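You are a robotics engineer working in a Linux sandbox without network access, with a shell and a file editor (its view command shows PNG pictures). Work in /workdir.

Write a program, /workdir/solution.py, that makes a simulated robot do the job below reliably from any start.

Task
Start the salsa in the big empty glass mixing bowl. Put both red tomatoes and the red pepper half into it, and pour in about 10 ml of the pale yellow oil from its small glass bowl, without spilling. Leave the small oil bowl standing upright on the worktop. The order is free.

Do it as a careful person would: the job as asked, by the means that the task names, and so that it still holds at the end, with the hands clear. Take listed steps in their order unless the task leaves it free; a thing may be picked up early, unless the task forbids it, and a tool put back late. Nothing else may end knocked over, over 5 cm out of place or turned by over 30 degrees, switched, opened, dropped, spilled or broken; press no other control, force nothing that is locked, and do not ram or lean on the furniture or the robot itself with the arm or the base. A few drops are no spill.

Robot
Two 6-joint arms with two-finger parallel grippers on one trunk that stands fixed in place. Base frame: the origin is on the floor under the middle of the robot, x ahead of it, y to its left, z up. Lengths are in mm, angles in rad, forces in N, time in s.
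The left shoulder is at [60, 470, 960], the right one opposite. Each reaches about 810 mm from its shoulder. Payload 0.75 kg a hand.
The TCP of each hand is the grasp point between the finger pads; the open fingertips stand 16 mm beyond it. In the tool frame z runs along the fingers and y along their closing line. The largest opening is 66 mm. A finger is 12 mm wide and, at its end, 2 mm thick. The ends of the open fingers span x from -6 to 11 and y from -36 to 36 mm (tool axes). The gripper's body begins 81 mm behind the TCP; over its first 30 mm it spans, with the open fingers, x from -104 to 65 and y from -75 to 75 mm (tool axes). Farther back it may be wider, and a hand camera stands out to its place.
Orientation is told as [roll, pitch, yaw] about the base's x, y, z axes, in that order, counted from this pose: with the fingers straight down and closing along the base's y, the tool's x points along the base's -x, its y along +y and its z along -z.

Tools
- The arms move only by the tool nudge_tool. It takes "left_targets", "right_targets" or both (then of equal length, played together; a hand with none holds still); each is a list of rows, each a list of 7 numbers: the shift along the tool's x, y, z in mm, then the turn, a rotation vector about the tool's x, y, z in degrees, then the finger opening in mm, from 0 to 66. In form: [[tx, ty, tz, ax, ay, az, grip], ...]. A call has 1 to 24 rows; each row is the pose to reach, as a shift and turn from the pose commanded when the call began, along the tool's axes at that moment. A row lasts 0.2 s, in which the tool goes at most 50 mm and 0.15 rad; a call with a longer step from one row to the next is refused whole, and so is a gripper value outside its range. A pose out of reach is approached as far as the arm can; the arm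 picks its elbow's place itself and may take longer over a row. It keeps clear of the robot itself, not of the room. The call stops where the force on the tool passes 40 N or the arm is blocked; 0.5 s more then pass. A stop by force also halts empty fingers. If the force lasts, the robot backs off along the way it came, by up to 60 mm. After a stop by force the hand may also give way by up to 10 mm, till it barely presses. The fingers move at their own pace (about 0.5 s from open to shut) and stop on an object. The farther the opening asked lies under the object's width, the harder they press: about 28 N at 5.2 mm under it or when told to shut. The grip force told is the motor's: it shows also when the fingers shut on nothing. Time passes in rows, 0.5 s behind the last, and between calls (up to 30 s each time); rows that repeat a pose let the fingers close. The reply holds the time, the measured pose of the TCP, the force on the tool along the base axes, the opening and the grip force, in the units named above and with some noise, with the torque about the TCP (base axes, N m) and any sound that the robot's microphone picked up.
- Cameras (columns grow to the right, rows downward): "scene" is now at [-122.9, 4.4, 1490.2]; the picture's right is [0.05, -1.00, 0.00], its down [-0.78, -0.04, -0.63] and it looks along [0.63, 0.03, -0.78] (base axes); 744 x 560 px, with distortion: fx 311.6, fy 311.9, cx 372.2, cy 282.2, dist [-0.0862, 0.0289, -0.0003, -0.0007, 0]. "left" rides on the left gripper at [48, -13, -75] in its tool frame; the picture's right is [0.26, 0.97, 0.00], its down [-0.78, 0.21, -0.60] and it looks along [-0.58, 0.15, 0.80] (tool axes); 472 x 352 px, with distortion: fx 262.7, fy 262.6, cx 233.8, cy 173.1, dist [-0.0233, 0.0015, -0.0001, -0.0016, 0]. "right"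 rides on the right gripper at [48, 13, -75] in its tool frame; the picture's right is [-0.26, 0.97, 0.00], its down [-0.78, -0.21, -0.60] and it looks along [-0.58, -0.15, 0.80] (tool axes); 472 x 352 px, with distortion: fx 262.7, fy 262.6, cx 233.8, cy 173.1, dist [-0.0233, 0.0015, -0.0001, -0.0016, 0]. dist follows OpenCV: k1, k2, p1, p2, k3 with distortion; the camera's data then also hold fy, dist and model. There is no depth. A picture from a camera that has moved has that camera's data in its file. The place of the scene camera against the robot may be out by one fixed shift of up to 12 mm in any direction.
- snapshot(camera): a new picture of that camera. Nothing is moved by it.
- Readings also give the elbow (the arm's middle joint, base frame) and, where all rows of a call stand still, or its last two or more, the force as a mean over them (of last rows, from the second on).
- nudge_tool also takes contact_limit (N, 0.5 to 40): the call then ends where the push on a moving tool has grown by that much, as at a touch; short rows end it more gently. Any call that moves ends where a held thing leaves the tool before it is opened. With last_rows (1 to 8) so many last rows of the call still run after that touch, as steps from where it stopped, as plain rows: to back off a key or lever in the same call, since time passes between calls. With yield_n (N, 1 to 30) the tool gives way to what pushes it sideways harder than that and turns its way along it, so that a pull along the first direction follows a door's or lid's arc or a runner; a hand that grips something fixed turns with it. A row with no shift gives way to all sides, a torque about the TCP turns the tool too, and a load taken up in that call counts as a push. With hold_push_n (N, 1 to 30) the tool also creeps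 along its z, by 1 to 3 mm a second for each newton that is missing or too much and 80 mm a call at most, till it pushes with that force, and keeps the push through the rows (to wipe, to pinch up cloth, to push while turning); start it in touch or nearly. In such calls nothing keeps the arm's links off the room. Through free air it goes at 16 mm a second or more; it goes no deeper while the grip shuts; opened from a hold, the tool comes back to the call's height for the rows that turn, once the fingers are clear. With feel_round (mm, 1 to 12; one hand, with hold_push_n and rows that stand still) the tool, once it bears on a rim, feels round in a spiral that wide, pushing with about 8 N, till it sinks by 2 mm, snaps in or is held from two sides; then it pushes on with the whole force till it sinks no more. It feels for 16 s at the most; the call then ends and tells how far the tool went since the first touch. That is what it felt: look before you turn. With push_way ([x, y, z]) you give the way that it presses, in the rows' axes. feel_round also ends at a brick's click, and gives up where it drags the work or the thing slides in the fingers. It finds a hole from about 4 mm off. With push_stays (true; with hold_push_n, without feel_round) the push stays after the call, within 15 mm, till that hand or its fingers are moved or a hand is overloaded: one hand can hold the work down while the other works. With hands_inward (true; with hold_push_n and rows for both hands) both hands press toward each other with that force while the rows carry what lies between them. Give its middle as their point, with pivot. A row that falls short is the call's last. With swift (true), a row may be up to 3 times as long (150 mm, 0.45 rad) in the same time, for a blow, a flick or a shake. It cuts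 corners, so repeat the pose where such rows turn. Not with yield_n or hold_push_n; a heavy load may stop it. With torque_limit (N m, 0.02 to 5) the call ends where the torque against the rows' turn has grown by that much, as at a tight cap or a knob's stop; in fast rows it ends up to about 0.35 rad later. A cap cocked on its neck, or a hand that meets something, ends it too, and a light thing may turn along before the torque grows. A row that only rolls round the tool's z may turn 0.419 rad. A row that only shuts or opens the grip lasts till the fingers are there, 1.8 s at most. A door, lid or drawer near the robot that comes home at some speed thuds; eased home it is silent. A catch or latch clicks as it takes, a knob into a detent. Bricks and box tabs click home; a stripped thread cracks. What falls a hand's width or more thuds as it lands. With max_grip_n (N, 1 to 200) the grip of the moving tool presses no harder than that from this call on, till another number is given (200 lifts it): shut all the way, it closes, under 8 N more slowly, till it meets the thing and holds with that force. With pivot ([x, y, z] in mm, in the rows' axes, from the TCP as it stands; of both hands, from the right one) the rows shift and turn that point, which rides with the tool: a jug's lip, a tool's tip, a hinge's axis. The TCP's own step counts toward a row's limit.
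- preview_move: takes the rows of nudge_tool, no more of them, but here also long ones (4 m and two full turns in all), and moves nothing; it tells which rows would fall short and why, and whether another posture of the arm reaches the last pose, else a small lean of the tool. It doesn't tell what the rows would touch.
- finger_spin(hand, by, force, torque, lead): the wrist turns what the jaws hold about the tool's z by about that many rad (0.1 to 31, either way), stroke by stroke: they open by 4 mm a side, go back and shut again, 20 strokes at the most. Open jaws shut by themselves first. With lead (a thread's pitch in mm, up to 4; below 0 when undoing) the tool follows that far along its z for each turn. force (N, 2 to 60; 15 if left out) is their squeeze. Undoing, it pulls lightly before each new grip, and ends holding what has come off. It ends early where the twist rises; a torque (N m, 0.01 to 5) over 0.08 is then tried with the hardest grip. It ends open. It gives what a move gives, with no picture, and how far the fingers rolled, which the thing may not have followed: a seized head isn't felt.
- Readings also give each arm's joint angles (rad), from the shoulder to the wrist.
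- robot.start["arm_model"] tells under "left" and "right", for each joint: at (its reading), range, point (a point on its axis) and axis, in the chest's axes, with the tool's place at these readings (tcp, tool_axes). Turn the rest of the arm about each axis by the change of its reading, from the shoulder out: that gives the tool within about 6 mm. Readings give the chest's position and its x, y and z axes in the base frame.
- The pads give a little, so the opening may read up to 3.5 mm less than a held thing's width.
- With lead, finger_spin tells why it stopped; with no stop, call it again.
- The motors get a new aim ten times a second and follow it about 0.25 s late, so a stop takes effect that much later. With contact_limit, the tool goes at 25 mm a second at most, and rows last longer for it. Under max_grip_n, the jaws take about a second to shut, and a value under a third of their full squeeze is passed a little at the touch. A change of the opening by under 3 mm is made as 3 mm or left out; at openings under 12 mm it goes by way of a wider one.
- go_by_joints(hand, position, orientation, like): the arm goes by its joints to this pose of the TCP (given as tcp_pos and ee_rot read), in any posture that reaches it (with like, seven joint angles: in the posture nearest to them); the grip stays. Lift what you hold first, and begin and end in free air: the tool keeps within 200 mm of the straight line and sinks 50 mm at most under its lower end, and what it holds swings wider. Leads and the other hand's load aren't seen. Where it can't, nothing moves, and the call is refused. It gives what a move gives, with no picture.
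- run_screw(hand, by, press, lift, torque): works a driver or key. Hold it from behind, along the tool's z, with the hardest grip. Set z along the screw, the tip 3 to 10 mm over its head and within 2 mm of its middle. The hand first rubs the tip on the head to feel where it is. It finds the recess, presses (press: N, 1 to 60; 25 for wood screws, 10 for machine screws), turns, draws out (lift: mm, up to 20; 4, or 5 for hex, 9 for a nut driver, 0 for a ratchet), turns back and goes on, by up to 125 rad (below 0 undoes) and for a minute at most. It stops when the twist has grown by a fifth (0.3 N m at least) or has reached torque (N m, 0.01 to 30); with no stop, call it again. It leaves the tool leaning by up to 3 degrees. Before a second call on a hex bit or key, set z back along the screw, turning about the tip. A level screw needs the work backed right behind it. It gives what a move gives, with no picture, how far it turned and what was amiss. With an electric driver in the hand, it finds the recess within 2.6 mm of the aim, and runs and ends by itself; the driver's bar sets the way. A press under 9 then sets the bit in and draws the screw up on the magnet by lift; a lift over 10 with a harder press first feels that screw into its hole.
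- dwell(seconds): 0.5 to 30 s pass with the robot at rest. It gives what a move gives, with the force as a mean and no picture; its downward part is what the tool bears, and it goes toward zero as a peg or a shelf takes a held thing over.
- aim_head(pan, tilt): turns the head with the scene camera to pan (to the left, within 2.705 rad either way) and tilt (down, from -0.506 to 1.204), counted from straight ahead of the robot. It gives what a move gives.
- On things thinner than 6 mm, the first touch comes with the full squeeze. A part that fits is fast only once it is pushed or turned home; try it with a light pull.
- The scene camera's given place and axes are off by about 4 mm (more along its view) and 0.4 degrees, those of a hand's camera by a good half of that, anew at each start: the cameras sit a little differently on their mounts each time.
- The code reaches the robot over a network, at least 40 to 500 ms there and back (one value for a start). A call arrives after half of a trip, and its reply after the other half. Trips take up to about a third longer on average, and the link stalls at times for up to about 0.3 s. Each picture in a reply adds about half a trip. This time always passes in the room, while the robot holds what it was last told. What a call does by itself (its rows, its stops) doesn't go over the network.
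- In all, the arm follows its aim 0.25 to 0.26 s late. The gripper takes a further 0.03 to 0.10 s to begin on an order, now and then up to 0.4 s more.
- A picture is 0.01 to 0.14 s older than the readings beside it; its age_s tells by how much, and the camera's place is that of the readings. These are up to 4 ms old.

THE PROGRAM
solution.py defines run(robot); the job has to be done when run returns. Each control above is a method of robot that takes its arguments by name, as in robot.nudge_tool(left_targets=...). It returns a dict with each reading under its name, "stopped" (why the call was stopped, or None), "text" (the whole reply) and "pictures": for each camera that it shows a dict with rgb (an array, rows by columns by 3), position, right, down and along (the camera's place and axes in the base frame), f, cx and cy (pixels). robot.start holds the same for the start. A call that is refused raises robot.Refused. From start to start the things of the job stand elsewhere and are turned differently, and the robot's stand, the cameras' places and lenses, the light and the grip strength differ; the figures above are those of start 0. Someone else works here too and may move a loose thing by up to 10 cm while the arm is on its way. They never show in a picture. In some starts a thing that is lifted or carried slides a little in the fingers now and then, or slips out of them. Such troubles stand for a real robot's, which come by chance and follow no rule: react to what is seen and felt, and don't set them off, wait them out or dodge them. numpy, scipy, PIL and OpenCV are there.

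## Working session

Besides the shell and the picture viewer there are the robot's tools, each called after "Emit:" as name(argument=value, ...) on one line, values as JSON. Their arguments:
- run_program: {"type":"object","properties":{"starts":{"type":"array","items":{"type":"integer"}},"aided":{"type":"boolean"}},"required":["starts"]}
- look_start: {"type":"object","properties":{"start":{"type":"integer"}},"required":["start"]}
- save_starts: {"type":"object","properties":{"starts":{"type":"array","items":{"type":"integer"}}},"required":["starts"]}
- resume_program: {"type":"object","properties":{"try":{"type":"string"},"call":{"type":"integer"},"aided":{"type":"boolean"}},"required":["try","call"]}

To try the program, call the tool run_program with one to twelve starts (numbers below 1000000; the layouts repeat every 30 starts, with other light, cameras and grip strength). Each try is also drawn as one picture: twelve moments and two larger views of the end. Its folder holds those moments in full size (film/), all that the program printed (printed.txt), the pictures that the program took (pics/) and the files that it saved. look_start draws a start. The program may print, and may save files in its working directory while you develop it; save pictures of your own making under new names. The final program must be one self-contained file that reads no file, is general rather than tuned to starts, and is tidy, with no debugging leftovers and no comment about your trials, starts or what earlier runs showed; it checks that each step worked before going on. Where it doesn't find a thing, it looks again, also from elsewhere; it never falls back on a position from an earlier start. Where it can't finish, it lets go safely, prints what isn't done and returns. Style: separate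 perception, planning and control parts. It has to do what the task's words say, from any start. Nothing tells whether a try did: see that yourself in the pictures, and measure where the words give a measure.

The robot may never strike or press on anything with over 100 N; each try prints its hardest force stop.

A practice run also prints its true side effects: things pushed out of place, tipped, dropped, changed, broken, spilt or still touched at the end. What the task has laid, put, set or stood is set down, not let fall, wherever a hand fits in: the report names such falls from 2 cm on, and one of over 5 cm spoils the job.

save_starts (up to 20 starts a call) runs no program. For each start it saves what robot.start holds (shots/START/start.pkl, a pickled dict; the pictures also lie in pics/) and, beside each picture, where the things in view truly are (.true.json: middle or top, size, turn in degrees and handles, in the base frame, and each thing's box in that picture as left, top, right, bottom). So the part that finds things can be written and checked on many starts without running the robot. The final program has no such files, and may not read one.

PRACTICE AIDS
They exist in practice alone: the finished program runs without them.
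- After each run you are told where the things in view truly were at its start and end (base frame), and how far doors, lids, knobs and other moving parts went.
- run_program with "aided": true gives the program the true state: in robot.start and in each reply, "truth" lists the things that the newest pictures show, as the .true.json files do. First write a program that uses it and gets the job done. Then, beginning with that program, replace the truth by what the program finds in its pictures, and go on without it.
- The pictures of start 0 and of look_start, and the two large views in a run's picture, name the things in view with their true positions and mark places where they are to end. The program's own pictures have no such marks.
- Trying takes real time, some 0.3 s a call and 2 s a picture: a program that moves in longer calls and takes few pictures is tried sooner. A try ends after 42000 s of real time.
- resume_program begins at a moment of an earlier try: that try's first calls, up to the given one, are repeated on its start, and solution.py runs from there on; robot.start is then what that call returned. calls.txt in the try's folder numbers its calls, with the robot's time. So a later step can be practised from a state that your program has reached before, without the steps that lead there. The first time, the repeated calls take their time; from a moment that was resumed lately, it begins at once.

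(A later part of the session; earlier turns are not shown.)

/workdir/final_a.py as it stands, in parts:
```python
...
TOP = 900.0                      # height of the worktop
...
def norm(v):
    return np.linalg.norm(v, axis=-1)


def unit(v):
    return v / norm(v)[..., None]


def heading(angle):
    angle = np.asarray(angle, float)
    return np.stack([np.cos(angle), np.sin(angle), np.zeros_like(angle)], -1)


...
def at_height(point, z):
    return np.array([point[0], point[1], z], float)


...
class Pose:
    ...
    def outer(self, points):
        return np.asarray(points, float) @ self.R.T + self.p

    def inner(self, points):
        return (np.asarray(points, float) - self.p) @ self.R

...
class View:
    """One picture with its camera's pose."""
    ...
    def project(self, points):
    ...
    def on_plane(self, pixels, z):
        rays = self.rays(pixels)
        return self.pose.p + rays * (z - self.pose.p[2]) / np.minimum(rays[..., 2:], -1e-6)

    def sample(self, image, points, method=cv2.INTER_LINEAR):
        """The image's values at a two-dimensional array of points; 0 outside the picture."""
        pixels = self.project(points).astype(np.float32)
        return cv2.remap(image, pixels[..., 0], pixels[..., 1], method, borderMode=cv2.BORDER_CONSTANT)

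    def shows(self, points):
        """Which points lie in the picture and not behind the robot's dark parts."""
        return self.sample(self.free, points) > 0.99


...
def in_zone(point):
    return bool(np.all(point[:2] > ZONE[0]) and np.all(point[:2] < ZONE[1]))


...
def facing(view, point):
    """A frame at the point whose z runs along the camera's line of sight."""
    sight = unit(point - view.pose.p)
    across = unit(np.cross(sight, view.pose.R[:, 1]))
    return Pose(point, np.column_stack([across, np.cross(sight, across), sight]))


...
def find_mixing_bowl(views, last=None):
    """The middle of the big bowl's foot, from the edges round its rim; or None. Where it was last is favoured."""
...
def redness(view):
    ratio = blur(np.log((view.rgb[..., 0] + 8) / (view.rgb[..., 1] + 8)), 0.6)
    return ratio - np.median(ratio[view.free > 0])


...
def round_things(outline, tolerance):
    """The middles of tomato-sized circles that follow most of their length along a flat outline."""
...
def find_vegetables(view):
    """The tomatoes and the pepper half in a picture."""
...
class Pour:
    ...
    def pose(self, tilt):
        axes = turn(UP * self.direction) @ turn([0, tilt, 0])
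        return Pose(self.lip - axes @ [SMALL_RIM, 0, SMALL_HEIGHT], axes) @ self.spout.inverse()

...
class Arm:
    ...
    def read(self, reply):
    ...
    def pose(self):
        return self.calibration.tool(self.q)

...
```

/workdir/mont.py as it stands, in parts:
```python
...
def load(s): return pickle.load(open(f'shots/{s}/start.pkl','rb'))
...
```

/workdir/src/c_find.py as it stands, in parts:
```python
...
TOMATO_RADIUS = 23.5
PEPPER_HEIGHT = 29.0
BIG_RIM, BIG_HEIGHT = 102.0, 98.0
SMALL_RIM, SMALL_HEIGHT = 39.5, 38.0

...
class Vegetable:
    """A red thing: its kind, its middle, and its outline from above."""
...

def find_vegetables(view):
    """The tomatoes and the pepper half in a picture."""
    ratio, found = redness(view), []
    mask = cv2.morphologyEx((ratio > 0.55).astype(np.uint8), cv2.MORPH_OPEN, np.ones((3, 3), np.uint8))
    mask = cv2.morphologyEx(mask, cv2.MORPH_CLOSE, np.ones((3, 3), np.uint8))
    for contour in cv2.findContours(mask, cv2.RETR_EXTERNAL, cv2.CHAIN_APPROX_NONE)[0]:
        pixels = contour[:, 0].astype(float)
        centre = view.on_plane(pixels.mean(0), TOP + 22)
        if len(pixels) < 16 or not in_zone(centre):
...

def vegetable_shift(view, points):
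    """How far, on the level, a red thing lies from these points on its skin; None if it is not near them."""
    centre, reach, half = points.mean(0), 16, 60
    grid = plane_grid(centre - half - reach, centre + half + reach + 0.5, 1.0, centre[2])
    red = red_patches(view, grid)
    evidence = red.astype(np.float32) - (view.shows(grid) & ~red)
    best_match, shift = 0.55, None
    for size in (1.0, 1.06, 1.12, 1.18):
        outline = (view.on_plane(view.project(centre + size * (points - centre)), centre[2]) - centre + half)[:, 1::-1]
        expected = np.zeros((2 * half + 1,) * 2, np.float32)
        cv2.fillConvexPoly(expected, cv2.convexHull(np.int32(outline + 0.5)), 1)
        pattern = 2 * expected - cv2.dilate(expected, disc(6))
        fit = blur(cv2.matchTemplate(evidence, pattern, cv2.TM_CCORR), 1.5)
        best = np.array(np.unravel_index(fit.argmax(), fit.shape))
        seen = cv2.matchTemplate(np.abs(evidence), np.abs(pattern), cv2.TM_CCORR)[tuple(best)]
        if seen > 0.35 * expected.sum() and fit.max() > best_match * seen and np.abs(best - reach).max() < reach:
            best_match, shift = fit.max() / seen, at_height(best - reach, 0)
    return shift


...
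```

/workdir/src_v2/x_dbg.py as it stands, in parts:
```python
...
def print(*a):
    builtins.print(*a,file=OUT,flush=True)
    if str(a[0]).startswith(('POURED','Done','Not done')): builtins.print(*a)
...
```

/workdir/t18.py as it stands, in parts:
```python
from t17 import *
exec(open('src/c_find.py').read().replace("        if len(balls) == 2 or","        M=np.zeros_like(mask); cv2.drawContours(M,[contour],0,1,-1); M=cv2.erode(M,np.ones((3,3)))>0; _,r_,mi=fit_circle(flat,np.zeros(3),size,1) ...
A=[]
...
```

Emit:
save_starts(starts=[127,157,187,217,247,277,307,337,367,397,427,457])

```text
shots/127: start.pkl, pics/000_scene.true.json, pics/000_right.true.json, pics/000_left.true.json
shots/157: start.pkl, pics/000_scene.true.json, pics/000_right.true.json, pics/000_left.true.json
shots/187: start.pkl, pics/000_scene.true.json, pics/000_right.true.json, pics/000_left.true.json
shots/217: start.pkl, pics/000_scene.true.json, pics/000_right.true.json, pics/000_left.true.json
shots/247: start.pkl, pics/000_scene.true.json, pics/000_right.true.json, pics/000_left.true.json
shots/277: start.pkl, pics/000_scene.true.json, pics/000_right.true.json, pics/000_left.true.json
shots/307: start.pkl, pics/000_scene.true.json, pics/000_right.true.json, pics/000_left.true.json
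shots/337: start.pkl, pics/000_scene.true.json, pics/000_right.true.json, pics/000_left.true.json
shots/367: start.pkl, pics/000_scene.true.json, pics/000_right.true.json, pics/000_left.true.json
shots/397: start.pkl, pics/000_scene.true.json, pics/000_right.true.json, pics/000_left.true.json
shots/427: start.pkl, pics/000_scene.true.json, pics/000_right.true.json, pics/000_left.true.json
shots/457: start.pkl, pics/000_scene.true.json, pics/000_right.true.json, pics/000_left.true.json
```

```bash
cd /workdir && cat > headshots.py <<'E'
import glob,json,sys,pickle
for f in sorted(glob.glob('/workdir/src/[a-d]_*.py')): exec(open(f).read())
np.set_printoptions(suppress=True,precision=1)
for s in sorted(map(int,__import__('os').listdir('shots'))):
    st=pickle.load(open(f'shots/{s}/start.pkl','rb'))
    ts=find_vegetables(View(st['pictures']['scene']))
    tr=json.load(open(f'shots/{s}/pics/000_scene.true.json'))
    if s==0: print(json.dumps(tr)[:1500])
    print(s,s%30,''.join(sorted(t.kind[0] for t in ts)),[t.centre[:2].round().tolist() for t in ts])
E
python3 headshots.py
```

```text
{"time_s": 0.0, "things": [{"name": "tomato", "centre": [459.0, 216.0, 923.0], "corners": [[481.0, 203.0, 923.0], [473.0, 236.0, 925.0], [441.0, 233.0, 923.0], [442.0, 197.0, 921.0]], "top_z": 944.0, "box": [293, 232, 313, 250]}, {"name": "glass mixing bowl", "centre": [402.0, 9.0, 949.0], "size": [210.0, 210.0, 99.0], "yaw": -164.0, "tilt": 0, "foot_top_z": [900.0, 999.0], "box": [336, 209, 428, 285]}, {"name": "tomato", "centre": [545.0, 285.0, 921.0], "corners": [[567.0, 273.0, 920.0], [557.0, 306.0, 922.0], [523.0, 297.0, 920.0], [534.0, 262.0, 921.0]], "top_z": 944.0, "box": [277, 210, 295, 228]}, {"name": "red pepper half", "centre": [361.0, -213.0, 916.0], "size": [66.0, 63.0, 31.0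], "yaw": -127.0, "tilt": 0, "foot_top_z": [900.0, 931.0], "box": [461, 265, 490, 289]}, {"name": "oil bowl", "centre": [492.0, -301.0, 919.0], "size": [87.0, 87.0, 38.0], "yaw": -16.0, "tilt": 0, "foot_top_z": [900.0, 938.0], "box": [483, 227, 517, 254]}, {"name": "speckled worktop", "top": [740.0, 0.0, 900.0], "size": [2120.0, 840.0], "yaw": -90.0, "box": [-5, 126, 747, 326]}, {"name": "teaspoon", "centre": [460.0, 700.0, 907.0], "size": [140.0, 29.0, 14.0], "yaw": -82.0, "tilt": 0, "foot_top_z": [900.0, 914.0], "handles": [[457.0, 719.0, 907.0]], "box": [115, 234, 162, 243]}, {"name": "pastry brush", "centre": [540.0, 720.0, 906.0], "size": [206.0, 36.0, 11.0], "yaw": -75.0, "tilt": 0, "foot_top_z": [900.0, 911.0], "handles": [[530.0, 757.0, 905.0]], "box": [110, 210, 183, 228]}]}
0 0 ptt [[359.0, -211.0], [463.0, 217.0], [548.0, 283.0]]
1 1 ptt [[282.0, -276.0], [354.0, 146.0], [449.0, 265.0]]
2 2 ptt [[333.0, 177.0], [309.0, -271.0], [484.0, 239.0]]
3 3 ptt [[520.0, -246.0], [604.0, 161.0], [702.0, 253.0]]
4 4 ptt [[400.0, 231.0], [430.0, -168.0], [549.0, 256.0]]
5 5 ptt [[475.0, 333.0], [431.0, -315.0], [525.0, 234.0]]
6 6 ptt [[294.0, 198.0], [283.0, -413.0], [496.0, 131.0]]
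7 7 ptt [[419.0, -109.0], [517.0, 321.0], [450.0, 315.0]]
8 8 ptt [[402.0, 216.0], [424.0, -153.0], [462.0, 307.0]]
9 9 ptt [[496.0, 134.0], [521.0, 213.0], [465.0, -221.0]]
10 10 ptt [[407.0, -299.0], [416.0, 192.0], [539.0, 194.0]]
11 11 ptt [[328.0, -309.0], [436.0, 275.0], [468.0, 185.0]]
12 12 ptt [[369.0, 192.0], [320.0, -302.0], [494.0, 161.0]]
13 13 ptt [[315.0, 54.0], [344.0, -326.0], [485.0, 53.0]]
14 14 ptt [[431.0, 205.0], [426.0, -365.0], [549.0, 272.0]]
15 15 ptt [[437.0, 120.0], [405.0, -397.0], [538.0, 130.0]]
16 16 ptt [[498.0, 208.0], [466.0, 52.0], [496.0, -287.0]]
17 17 ptt [[400.0, 141.0], [373.0, -319.0], [473.0, 223.0]]
18 18 ptt [[319.0, 244.0], [337.0, -261.0], [482.0, 213.0]]
19 19 ptt [[465.0, -175.0], [489.0, 249.0], [550.0, 178.0]]
20 20 ptt [[480.0, -308.0], [512.0, 217.0], [586.0, 301.0]]
21 21 ptt [[297.0, -335.0], [397.0, 220.0], [481.0, 287.0]]
22 22 ptt [[398.0, 127.0], [515.0, 123.0], [374.0, -319.0]]
23 23 ptt [[503.0, 277.0], [404.0, -298.0], [490.0, 131.0]]
24 24 ptt [[357.0, -275.0], [337.0, 250.0], [539.0, 179.0]]
25 25 ptt [[453.0, -259.0], [492.0, 193.0], [650.0, 307.0]]
26 26 ptt [[438.0, 251.0], [431.0, -294.0], [534.0, 192.0]]
27 27 ptt [[325.0, -276.0], [456.0, 237.0], [531.0, 233.0]]
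28 28 ptt [[338.0, -318.0], [381.0, 248.0], [475.0, 218.0]]
29 29 ptt [[356.0, 277.0], [356.0, -215.0], [481.0, 222.0]]
30 0 ptt [[377.0, -208.0], [479.0, 229.0], [565.0, 298.0]]
31 1 ptt [[277.0, -289.0], [355.0, 135.0], [453.0, 256.0]]
32 2 ptt [[317.0, 176.0], [291.0, -261.0], [465.0, 236.0]]
33 3 ptt [[515.0, -247.0], [604.0, 164.0], [706.0, 258.0]]
34 4 ptt [[406.0, 234.0], [434.0, -164.0], [557.0, 260.0]]
35 5 ptt [[471.0, 323.0], [432.0, -321.0], [519.0, 224.0]]
36 6 ptt [[301.0, 211.0], [285.0, -399.0], [503.0, 143.0]]
37 7 ptt [[430.0, -124.0], [529.0, 302.0], [461.0, 296.0]]
38 8 ptt [[401.0, 207.0], [420.0, -157.0], [461.0, 296.0]]
39 9 ptt [[469.0, -208.0], [501.0, 144.0], [526.0, 222.0]]
40 10 ptt [[422.0, 200.0], [411.0, -285.0], [542.0, 202.0]]
41 11 ptt [[320.0, -304.0], [433.0, 271.0], [463.0, 180.0]]
42 12 ptt [[311.0, -302.0], [360.0, 190.0], [487.0, 159.0]]
43 13 ptt [[311.0, 51.0], [340.0, -335.0], [485.0, 50.0]]
44 14 ptt [[424.0, 198.0], [539.0, 265.0], [422.0, -369.0]]
45 15 ptt [[447.0, 123.0], [412.0, -393.0], [547.0, 132.0]]
46 16 ptt [[495.0, 202.0], [463.0, 45.0], [494.0, -296.0]]
47 17 ptt [[389.0, 133.0], [364.0, -323.0], [460.0, 214.0]]
48 18 ptt [[324.0, 231.0], [347.0, -283.0], [488.0, 200.0]]
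49 19 ptt [[491.0, 262.0], [464.0, -167.0], [553.0, 190.0]]
127 7 ptt [[433.0, -121.0], [527.0, 303.0], [461.0, 297.0]]
157 7 ptt [[416.0, -123.0], [510.0, 298.0], [445.0, 293.0]]
187 7 ptt [[423.0, -126.0], [524.0, 301.0], [457.0, 296.0]]
217 7 ptt [[417.0, -109.0], [511.0, 315.0], [446.0, 310.0]]
247 7 ptt [[424.0, -126.0], [522.0, 301.0], [455.0, 295.0]]
277 7 ptt [[419.0, -122.0], [518.0, 301.0], [452.0, 296.0]]
307 7 ptt [[428.0, -125.0], [524.0, 304.0], [458.0, 297.0]]
337 7 ptt [[421.0, -123.0], [517.0, 302.0], [451.0, 297.0]]
367 7 ptt [[435.0, -118.0], [532.0, 311.0], [465.0, 305.0]]
397 7 ptt [[420.0, -127.0], [523.0, 302.0], [456.0, 297.0]]
427 7 ptt [[418.0, -115.0], [509.0, 304.0], [443.0, 298.0]]
457 7 ptt [[434.0, -112.0], [532.0, 317.0], [464.0, 312.0]]
```

```bash
cd /workdir && cat > blobs.py <<'E'
import glob,json,sys,pickle,os
for f in sorted(glob.glob('/workdir/src/[a-d]_*.py')): exec(open(f).read())
np.set_printoptions(suppress=True,precision=1)
def view(f):
    j=json.load(open(f[:-4]+'.json')); j['rgb']=cv2.imread(f)[:,:,::-1]
    return View(j)
def blobs(view):
    ratio=redness(view); out=[]
    mask = cv2.morphologyEx((ratio > 0.55).astype(np.uint8), cv2.MORPH_OPEN, np.ones((3, 3), np.uint8))
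    mask = cv2.morphologyEx(mask, cv2.MORPH_CLOSE, np.ones((3, 3), np.uint8))
    for contour in cv2.findContours(mask, cv2.RETR_EXTERNAL, cv2.CHAIN_APPROX_NONE)[0]:
        pixels = contour[:, 0].astype(float)
        centre = view.on_plane(pixels.mean(0), TOP + 22)
        if len(pixels) < 16 or not in_zone(centre): continue
        pixels += 0.5 * unit(pixels - pixels.mean(0) + 1e-6)
        frame, rays = facing(view, centre), view.rays(pixels)
        sight = frame.R[:, 2]
        flat = frame.inner(view.pose.p + rays * (norm(centre - view.pose.p) / (rays @ sight))[:, None])[:, :2]
        size = np.sqrt(cv2.contourArea(flat.astype(np.float32)) / np.pi)
        around = view.on_plane(view.project(frame.outer(np.c_[1.3 * flat, np.zeros(len(flat))])), TOP)[None]
        seen = view.shows(around)
        if not 18 < size < 45 or not seen.any() or np.percentile(view.sample(ratio, around)[seen], 30) > 0.2: continue
        tol=0.7 + 0.25 * norm(centre - view.pose.p) / view.f
        out.append(dict(centre=centre,size=size,flat=flat,balls=round_things(flat,tol),tol=tol,px=pixels,length=2*cv2.minEnclosingCircle(flat.astype(np.float32))[1]))
    return out
if __name__=='__main__':
    ims=[]
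    for f in ['runs/082_start97/pics/%03d_scene.png'%k for k in (2,55,90,101,106)]+['shots/127/pics/000_scene.png']:
        v=view(f)
        for b in blobs(v):
            if b['centre'][1]>200:
                print(f,b['centre'],round(b['size'],1),round(b['length']),b['balls'],round(b['tol'],2))
                u,w=b['px'].mean(0).astype(int)
                im=cv2.resize(np.uint8(v.rgb[w-25:w+25,u-25:u+25,::-1]),None,fx=6,fy=6,interpolation=cv2.INTER_NEAREST)
                cv2.polylines(im,[np.int32((b['px']-(u-25,w-25)+.5)*6)],True,(0,255,0))
                ims.append(im)
    cv2.imwrite('v/m.png',np.hstack(ims))
E
python3 blobs.py
```

```text
runs/082_start97/pics/002_scene.png [490.1 310.8 922. ] 31.1 96 [array([  5.2, -20.3,   0. ])] 1.38
runs/082_start97/pics/055_scene.png [490.1 310.8 922. ] 31.1 96 [array([  5.2, -20.6,   0. ])] 1.38
runs/082_start97/pics/090_scene.png [490.1 310.7 922. ] 31.1 96 [array([  5.4, -20.3,   0. ])] 1.38
runs/082_start97/pics/101_scene.png [490.  310.8 922. ] 31.0 96 [array([-6.2, 26.2,  0. ]), array([  5.2, -20.7,   0. ])] 1.38
runs/082_start97/pics/106_scene.png [490.  310.8 922. ] 31.0 97 [array([-6.2, 26.2,  0. ]), array([  5.1, -20.8,   0. ])] 1.38
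shots/127/pics/000_scene.png [488.4 298.9 922. ] 31.3 94 [array([-1.4, 26.1,  0. ]), array([  1.6, -19.6,   0. ])] 1.3
```

View /workdir/v/m.png

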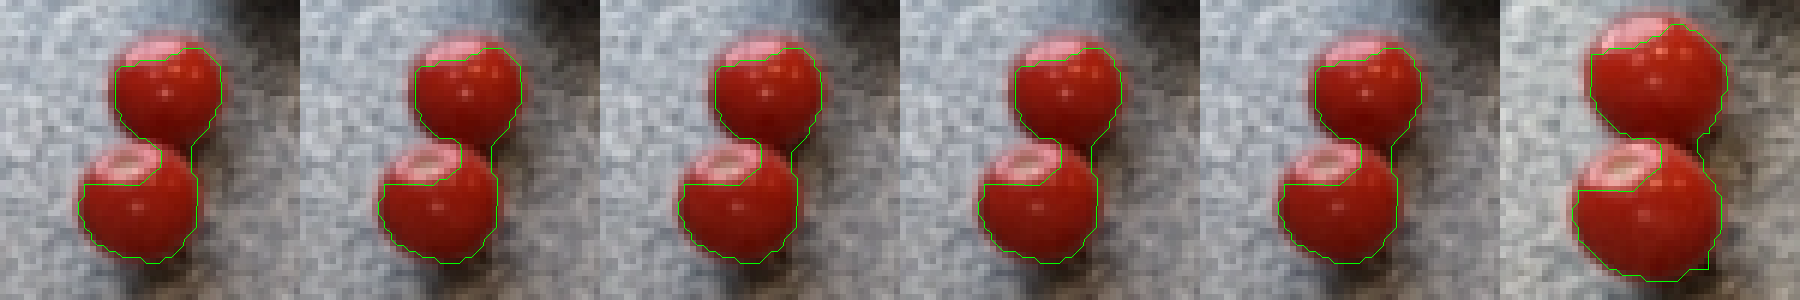

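```bash
cd /workdir && cat > blobstat.py <<'E'
from blobs import *
from multiprocessing import Pool
def one(r):
    out=[]
    fs=sorted(glob.glob(r+'/pics/*.png'))
    for f in fs:
        if 'scene' not in f: continue
        v=view(f)
        bowl=find_mixing_bowl([v]) if not out else bowl0
        if bowl is None: continue
        bowl0=bowl
        out.append(None)
        for b in blobs(v):
            if norm((b['centre']-bowl)[:2])>100:
                out.append((f,round(b['size'],1),round(b['length']),len(b['balls']),b['centre'][:2].round().tolist()))
    return [o for o in out if o]
if __name__=='__main__':
    rs=sorted(glob.glob('runs/08[234]*'))+sorted(glob.glob('shots/*'))
    res=sum(Pool(2).map(one,rs),[])
    pickle.dump(res,open('blobstat.pkl','wb'))
    from collections import Counter
    print(sorted(Counter((r[2]//3*3,r[3]) for r in res).items()))
    for r in res:
        if r[2]>76 and 'start97' not in r[0] and not r[0].split('/')[1].isdigit(): print(r)
    print('no ball and small');
    for r in res:
        if r[3]==0 and r[1]<=24: print(r)
E
time python3 blobstat.py | cut -c1-1200 | head -90
```

```text
[((48, 0), 9), ((48, 1), 267), ((51, 0), 2), ((51, 1), 582), ((54, 0), 1), ((54, 1), 1), ((57, 0), 1), ((63, 0), 48), ((63, 1), 4), ((66, 0), 336), ((66, 1), 44), ((69, 0), 266), ((69, 1), 7), ((72, 0), 3), ((75, 0), 1), ((78, 0), 1), ((81, 0), 4), ((84, 0), 1), ((87, 0), 1), ((93, 1), 1), ((93, 2), 6), ((96, 1), 14), ((96, 2), 15), ((99, 2), 6), ((102, 2), 4)]
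('runs/082_start87/pics/003_scene.png', np.float64(30.7), 101, 2, [493.0, 229.0])
('runs/082_start87/pics/006_scene.png', np.float64(30.8), 102, 2, [493.0, 229.0])
('runs/082_start87/pics/009_scene.png', np.float64(30.8), 102, 2, [493.0, 229.0])
('runs/082_start87/pics/012_scene.png', np.float64(30.8), 101, 2, [493.0, 229.0])
('runs/082_start87/pics/030_scene.png', np.float64(30.8), 102, 2, [493.0, 229.0])
('runs/082_start87/pics/034_scene.png', np.float64(30.8), 102, 2, [493.0, 229.0])
('runs/082_start87/pics/052_scene.png', np.float64(30.7), 101, 2, [493.0, 229.0])
('runs/082_start87/pics/055_scene.png', np.float64(30.7), 101, 2, [493.0, 229.0])
('runs/082_start87/pics/057_scene.png', np.float64(30.8), 101, 2, [493.0, 229.0])
('runs/082_start87/pics/060_scene.png', np.float64(30.7), 101, 2, [493.0, 229.0])
('runs/082_start93/pics/182_scene.png', np.float64(30.8), 82, 0, [734.0, -102.0])
('runs/082_start94/pics/127_scene.png', np.float64(32.1), 78, 0, [628.0, 23.0])
('runs/083_start102/pics/128_scene.png', np.float64(33.5), 83, 0, [488.0, -95.0])
('runs/083_start103/pics/158_scene.png', np.float64(34.4), 87, 0, [601.0, -138.0])
('runs/084_start108/pics/137_scene.png', np.float64(32.1), 83, 0, [571.0, -36.0])
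('runs/084_start111/pics/157_scene.png', np.float64(33.0), 84, 0, [592.0, -93.0])
('runs/084_start112/pics/161_scene.png', np.float64(30.8), 83, 0, [634.0, -218.0])
no ball and small
('runs/082_start89/pics/077_scene.png', np.float64(18.8), 48, 0, [466.0, 219.0])
('runs/082_start92/pics/057_scene.png', np.float64(20.9), 52, 0, [481.0, 234.0])
('runs/082_start92/pics/077_scene.png', np.float64(20.0), 50, 0, [476.0, 230.0])
('runs/082_start92/pics/105_scene.png', np.float64(21.9), 66, 0, [495.0, 5.0])
('runs/082_start94/pics/059_scene.png', np.float64(19.8), 48, 0, [535.0, 256.0])
('runs/082_start96/pics/070_scene.png', np.float64(20.7), 50, 0, [493.0, 144.0])
('runs/082_start96/pics/122_scene.png', np.float64(23.1), 69, 0, [555.0, -139.0])
('runs/082_start96/pics/147_scene.png', np.float64(23.3), 75, 0, [542.0, -182.0])
('runs/083_start101/pics/029_scene.png', np.float64(21.3), 50, 0, [464.0, 179.0])
('runs/083_start102/pics/056_scene.png', np.float64(22.4), 51, 0, [483.0, 145.0])
('runs/083_start102/pics/068_scene.png', np.float64(19.8), 48, 0, [480.0, 150.0])
('runs/083_start105/pics/157_scene.png', np.float64(19.5), 50, 0, [572.0, -93.0])
('runs/083_start98/pics/106_scene.png', np.float64(20.3), 54, 0, [487.0, 134.0])
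('runs/083_start98/pics/140_scene.png', np.float64(20.1), 50, 0, [543.0, 67.0])
('runs/084_start111/pics/076_scene.png', np.float64(19.6), 58, 0, [530.0, -134.0])
('runs/084_start114/pics/072_scene.png', np.float64(22.1), 50, 0, [535.0, 187.0])
real	1m23.678s
user	2m24.228s
sys	0m5.021s
```

```bash
cd /workdir && cp -r src src_final_a && python3 - <<'E'
p='src/c_find.py'; s=open(p).read()
a=s.index('def find_vegetables(view):'); b=s.index('def vegetable_shift(')
new='''def cut_at_waist(outline):
    """The two parts of a closed outline, cut where it is narrowest."""
    count = len(outline)
    apart = np.abs(np.arange(count)[:, None] - np.arange(count))
    gaps = np.where(np.minimum(apart, count - apart) > count / 3, norm(outline[:, None] - outline), np.inf)
    i, j = sorted(np.unravel_index(gaps.argmin(), gaps.shape))
    return outline[i:j + 1], np.vstack([outline[j:], outline[:i + 1]])


def vegetables_within(view, ratio, pixels):
    """The vegetables that fill one red outline in a picture."""
    centre = view.on_plane(pixels.mean(0), TOP + 22)
    if len(pixels) < 16 or not in_zone(centre):
        return []
    # The outline as seen square on, in mm at the thing's distance.
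    frame, rays = facing(view, centre), view.rays(pixels)
    sight = frame.R[:, 2]
    flat = frame.inner(view.pose.p + rays * (norm(centre - view.pose.p) / (rays @ sight))[:, None])[:, :2]
    size = np.sqrt(cv2.contourArea(flat.astype(np.float32)) / np.pi)
    around = view.on_plane(view.project(frame.outer(np.c_[1.3 * flat, np.zeros(len(flat))])), TOP)[None]
    seen = view.shows(around)
    if not 18 < size < 45 or not seen.any() or np.percentile(view.sample(ratio, around)[seen], 30) > 0.2:
        return []
    balls = round_things(flat, 0.7 + 0.25 * norm(centre - view.pose.p) / view.f)
    if len(balls) == 2 or (balls and size < 1.13 * TOMATO_RADIUS):
        middles = [view.on_plane(view.project(frame.outer(ball)), TOP + 22) for ball in balls]
        return [Vegetable("tomato", middle, middle + TOMATO_RADIUS * heading(np.arange(24) * np.pi / 12))
                for middle in middles]
    if size <= 24:
        return []
    if 2 * cv2.minEnclosingCircle(flat.astype(np.float32))[1] > LONGEST_VEGETABLE:
        return [thing for part in cut_at_waist(pixels) for thing in vegetables_within(view, ratio, part)]
    outline = view.on_plane(pixels, TOP + PEPPER_HEIGHT)
    # From aside the near flank shows below the cut face; take it off the outline.
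    away = unit(at_height(sight, 0))
    nearness = np.clip(-2 * unit(outline - outline.mean(0)) @ away, 0, 1)
    outline += nearness[:, None] * away * 24 * (-1 / sight[2] - 1)
    moments = cv2.moments(cv2.convexHull(outline[:, :2].astype(np.float32)))
    middle = np.array([moments["m10"] / moments["m00"], moments["m01"] / moments["m00"], TOP + PEPPER_HEIGHT])
    return [Vegetable("pepper half", middle, outline)]


def find_vegetables(view):
    """The tomatoes and the pepper half in a picture."""
    ratio, found = redness(view), []
    mask = cv2.morphologyEx((ratio > 0.55).astype(np.uint8), cv2.MORPH_OPEN, np.ones((3, 3), np.uint8))
    mask = cv2.morphologyEx(mask, cv2.MORPH_CLOSE, np.ones((3, 3), np.uint8))
    for contour in cv2.findContours(mask, cv2.RETR_EXTERNAL, cv2.CHAIN_APPROX_NONE)[0]:
        pixels = contour[:, 0].astype(float)
        found += vegetables_within(view, ratio, pixels + 0.5 * unit(pixels - pixels.mean(0) + 1e-6))
    return found


'''
s=s[:a]+new+s[b:]
s=s.replace('PEPPER_HEIGHT = 29.0\n','PEPPER_HEIGHT = 29.0\nLONGEST_VEGETABLE = 82.0                               # a longer red outline belongs to two things\n')
open(p,'w').write(s)
E
grep -n "LONGEST" src/*.py
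cat > cmpveg.py <<'E'
import glob,json,sys,pickle,os,importlib.util
import numpy as np,cv2
def mod(name,files):
    import types; m=types.ModuleType(name)
    exec(''.join(open(f).read() for f in files),m.__dict__); return m
old=mod('old',sorted(glob.glob('src_final_a/[a-c]_*.py'))); new=mod('new',sorted(glob.glob('src/[a-c]_*.py')))
def view(f):
    j=json.load(open(f[:-4]+'.json')); j['rgb']=cv2.imread(f)[:,:,::-1]
    return new.View(j)
def show(ts): return sorted((t.kind[0],*t.centre[:2].round().astype(int).tolist()) for t in ts)
def one(r):
    out=[]; bowl=None; n=0
    for f in sorted(glob.glob(r+'/pics/*.png')):
        v=view(f)
        if 'scene' in f:
            b=new.find_mixing_bowl([v],bowl); bowl=bowl if b is None else b
        if bowl is None: continue
        n+=1
        a,b=([t for t in m.find_vegetables(v) if new.norm((t.centre-bowl)[:2])>78] for m in (old,new))
        if show(a)!=show(b):
            if len(a)==len(b) and all(x[0]==y[0] and abs(x[1]-y[1])+abs(x[2]-y[2])<=2 for x,y in zip(show(a),show(b))): continue
            out.append((f,bowl[:2].tolist(),show(a),show(b)))
    return n,out
if __name__=='__main__':
    from multiprocessing import Pool
    rs=sorted(glob.glob('runs/08[234]*'))
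    res=Pool(2).map(one,rs)
    print(sum(n for n,_ in res),'pictures')
    for _,o in res:
        for x in o: print(*x)
E
time python3 cmpveg.py
```

```text
src/c_find.py:9:LONGEST_VEGETABLE = 82.0                               # a longer red outline belongs to two things
src/c_find.py:209:    if 2 * cv2.minEnclosingCircle(flat.astype(np.float32))[1] > LONGEST_VEGETABLE:
1615 pictures
runs/082_start86/pics/136_scene.png [496.0, -2.0] [('p', 575, -21)] [('p', 625, 1)]
runs/082_start93/pics/087_right.png [574.0, -54.0] [('p', 440, 118)] [('p', 473, 116)]
runs/082_start93/pics/089_right.png [574.0, -54.0] [('p', 443, 110)] [('p', 479, 107)]
runs/082_start93/pics/096_right.png [574.0, -54.0] [('p', 468, 68)] [('p', 470, 54)]
runs/082_start93/pics/141_right.png [574.0, -54.0] [('p', 447, 95)] [('p', 477, 92)]
runs/082_start93/pics/143_right.png [574.0, -54.0] [('p', 446, 88)] [('p', 472, 70)]
runs/082_start93/pics/147_right.png [574.0, -54.0] [('p', 435, 65)] [('p', 466, 42)]
runs/082_start93/pics/185_scene.png [572.0, -54.0] [] [('p', 670, -81)]
runs/082_start97/pics/000_scene.png [398.0, 96.0] [('p', 432, -115), ('p', 494, 311)] [('p', 432, -115), ('t', 462, 308)]
runs/082_start97/pics/002_scene.png [398.0, 96.0] [('p', 433, -116), ('p', 493, 311)] [('p', 433, -116)]
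runs/082_start97/pics/005_scene.png [398.0, 96.0] [('p', 433, -116), ('p', 493, 311)] [('p', 433, -116)]
runs/082_start97/pics/008_scene.png [398.0, 96.0] [('p', 433, -116), ('p', 493, 311)] [('p', 433, -116)]
runs/082_start97/pics/011_scene.png [398.0, 96.0] [('p', 433, -116), ('p', 493, 311)] [('p', 433, -116)]
runs/082_start97/pics/028_scene.png [396.0, 96.0] [('p', 434, -116), ('p', 493, 311)] [('p', 434, -116)]
runs/082_start97/pics/032_scene.png [396.0, 96.0] [('p', 433, -116), ('p', 493, 311)] [('p', 433, -116)]
runs/082_start97/pics/050_scene.png [398.0, 96.0] [('p', 433, -116), ('p', 493, 311)] [('p', 433, -116)]
runs/082_start97/pics/053_scene.png [398.0, 96.0] [('p', 433, -116), ('p', 493, 311)] [('p', 433, -116), ('t', 529, 315)]
runs/082_start97/pics/055_scene.png [398.0, 96.0] [('p', 433, -116), ('p', 493, 311)] [('p', 433, -116)]
runs/082_start97/pics/079_scene.png [396.0, 96.0] [('p', 493, 311)] []
runs/082_start97/pics/090_scene.png [398.0, 96.0] [('p', 493, 311)] []
runs/082_start97/pics/093_scene.png [398.0, 96.0] [('p', 493, 311)] []
runs/082_start97/pics/096_scene.png [398.0, 96.0] [('p', 493, 311)] []
runs/082_start97/pics/109_scene.png [398.0, 96.0] [('p', 493, 311)] []
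runs/082_start97/pics/118_left.png [398.0, 96.0] [('p', 489, 304)] [('t', 450, 301), ('t', 515, 307)]
runs/083_start102/pics/128_scene.png [356.0, -20.0] [('p', 487, -95)] [('p', 475, -89)]
runs/083_start103/pics/110_right.png [428.0, -102.0] [('p', 401, 44)] [('p', 433, 47)]
runs/083_start103/pics/115_right.png [428.0, -102.0] [('p', 399, 43)] [('p', 429, 34)]
runs/083_start103/pics/117_right.png [428.0, -102.0] [('p', 421, -23)] []
runs/083_start103/pics/158_scene.png [430.0, -102.0] [('p', 599, -136)] [('p', 603, -132)]
runs/083_start104/pics/144_scene.png [412.0, 2.0] [] [('p', 505, 17)]
runs/083_start105/pics/114_right.png [414.0, -86.0] [('p', 402, 53)] [('p', 435, 46)]
runs/083_start105/pics/118_right.png [414.0, -86.0] [('p', 397, 44)] [('p', 431, 32)]
runs/083_start106/pics/118_right.png [440.0, -100.0] [('p', 377, -2)] [('p', 407, 1)]
runs/083_start106/pics/121_right.png [440.0, -100.0] [('p', 373, -8)] [('p', 406, -15)]
runs/083_start106/pics/126_right.png [440.0, -100.0] [('p', 368, -36)] []
runs/084_start108/pics/137_scene.png [412.0, 22.0] [('p', 570, -37)] [('p', 583, -42)]
runs/084_start110/pics/088_right.png [532.0, -58.0] [('p', 429, 89)] [('p', 459, 83)]
runs/084_start110/pics/091_right.png [532.0, -58.0] [('p', 426, 70)] [('p', 457, 63)]
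runs/084_start110/pics/134_right.png [534.0, -60.0] [('p', 430, 88)] [('p', 462, 82)]
runs/084_start110/pics/137_right.png [534.0, -60.0] [('p', 430, 84)] [('p', 464, 72)]
runs/084_start110/pics/143_right.png [534.0, -60.0] [('p', 450, 35)] []
runs/084_start111/pics/113_right.png [412.0, -86.0] [('p', 378, 29)] [('p', 407, 21)]
runs/084_start111/pics/116_right.png [412.0, -86.0] [('p', 374, 18)] [('p', 405, 13)]
runs/084_start111/pics/157_scene.png [414.0, -86.0] [('p', 593, -93)] [('p', 575, -94)]
runs/084_start112/pics/069_right.png [480.0, -122.0] [('p', 8458907, 13201263)] [('p', 769, 563)]
runs/084_start112/pics/074_right.png [480.0, -122.0] [('t', 521, 188)] [('p', 523, 195)]
runs/084_start112/pics/112_right.png [480.0, -122.0] [('p', 409, 65)] [('p', 441, 58)]
runs/084_start112/pics/114_right.png [480.0, -122.0] [('p', 406, 43)] [('p', 438, 32)]
runs/084_start112/pics/121_right.png [480.0, -122.0] [('p', 396, -3)] [('p', 432, -9)]
runs/084_start112/pics/161_scene.png [482.0, -120.0] [('p', 635, -219)] [('p', 642, -230)]
real	4m13.100s
user	7m24.302s
sys	0m23.045s
```

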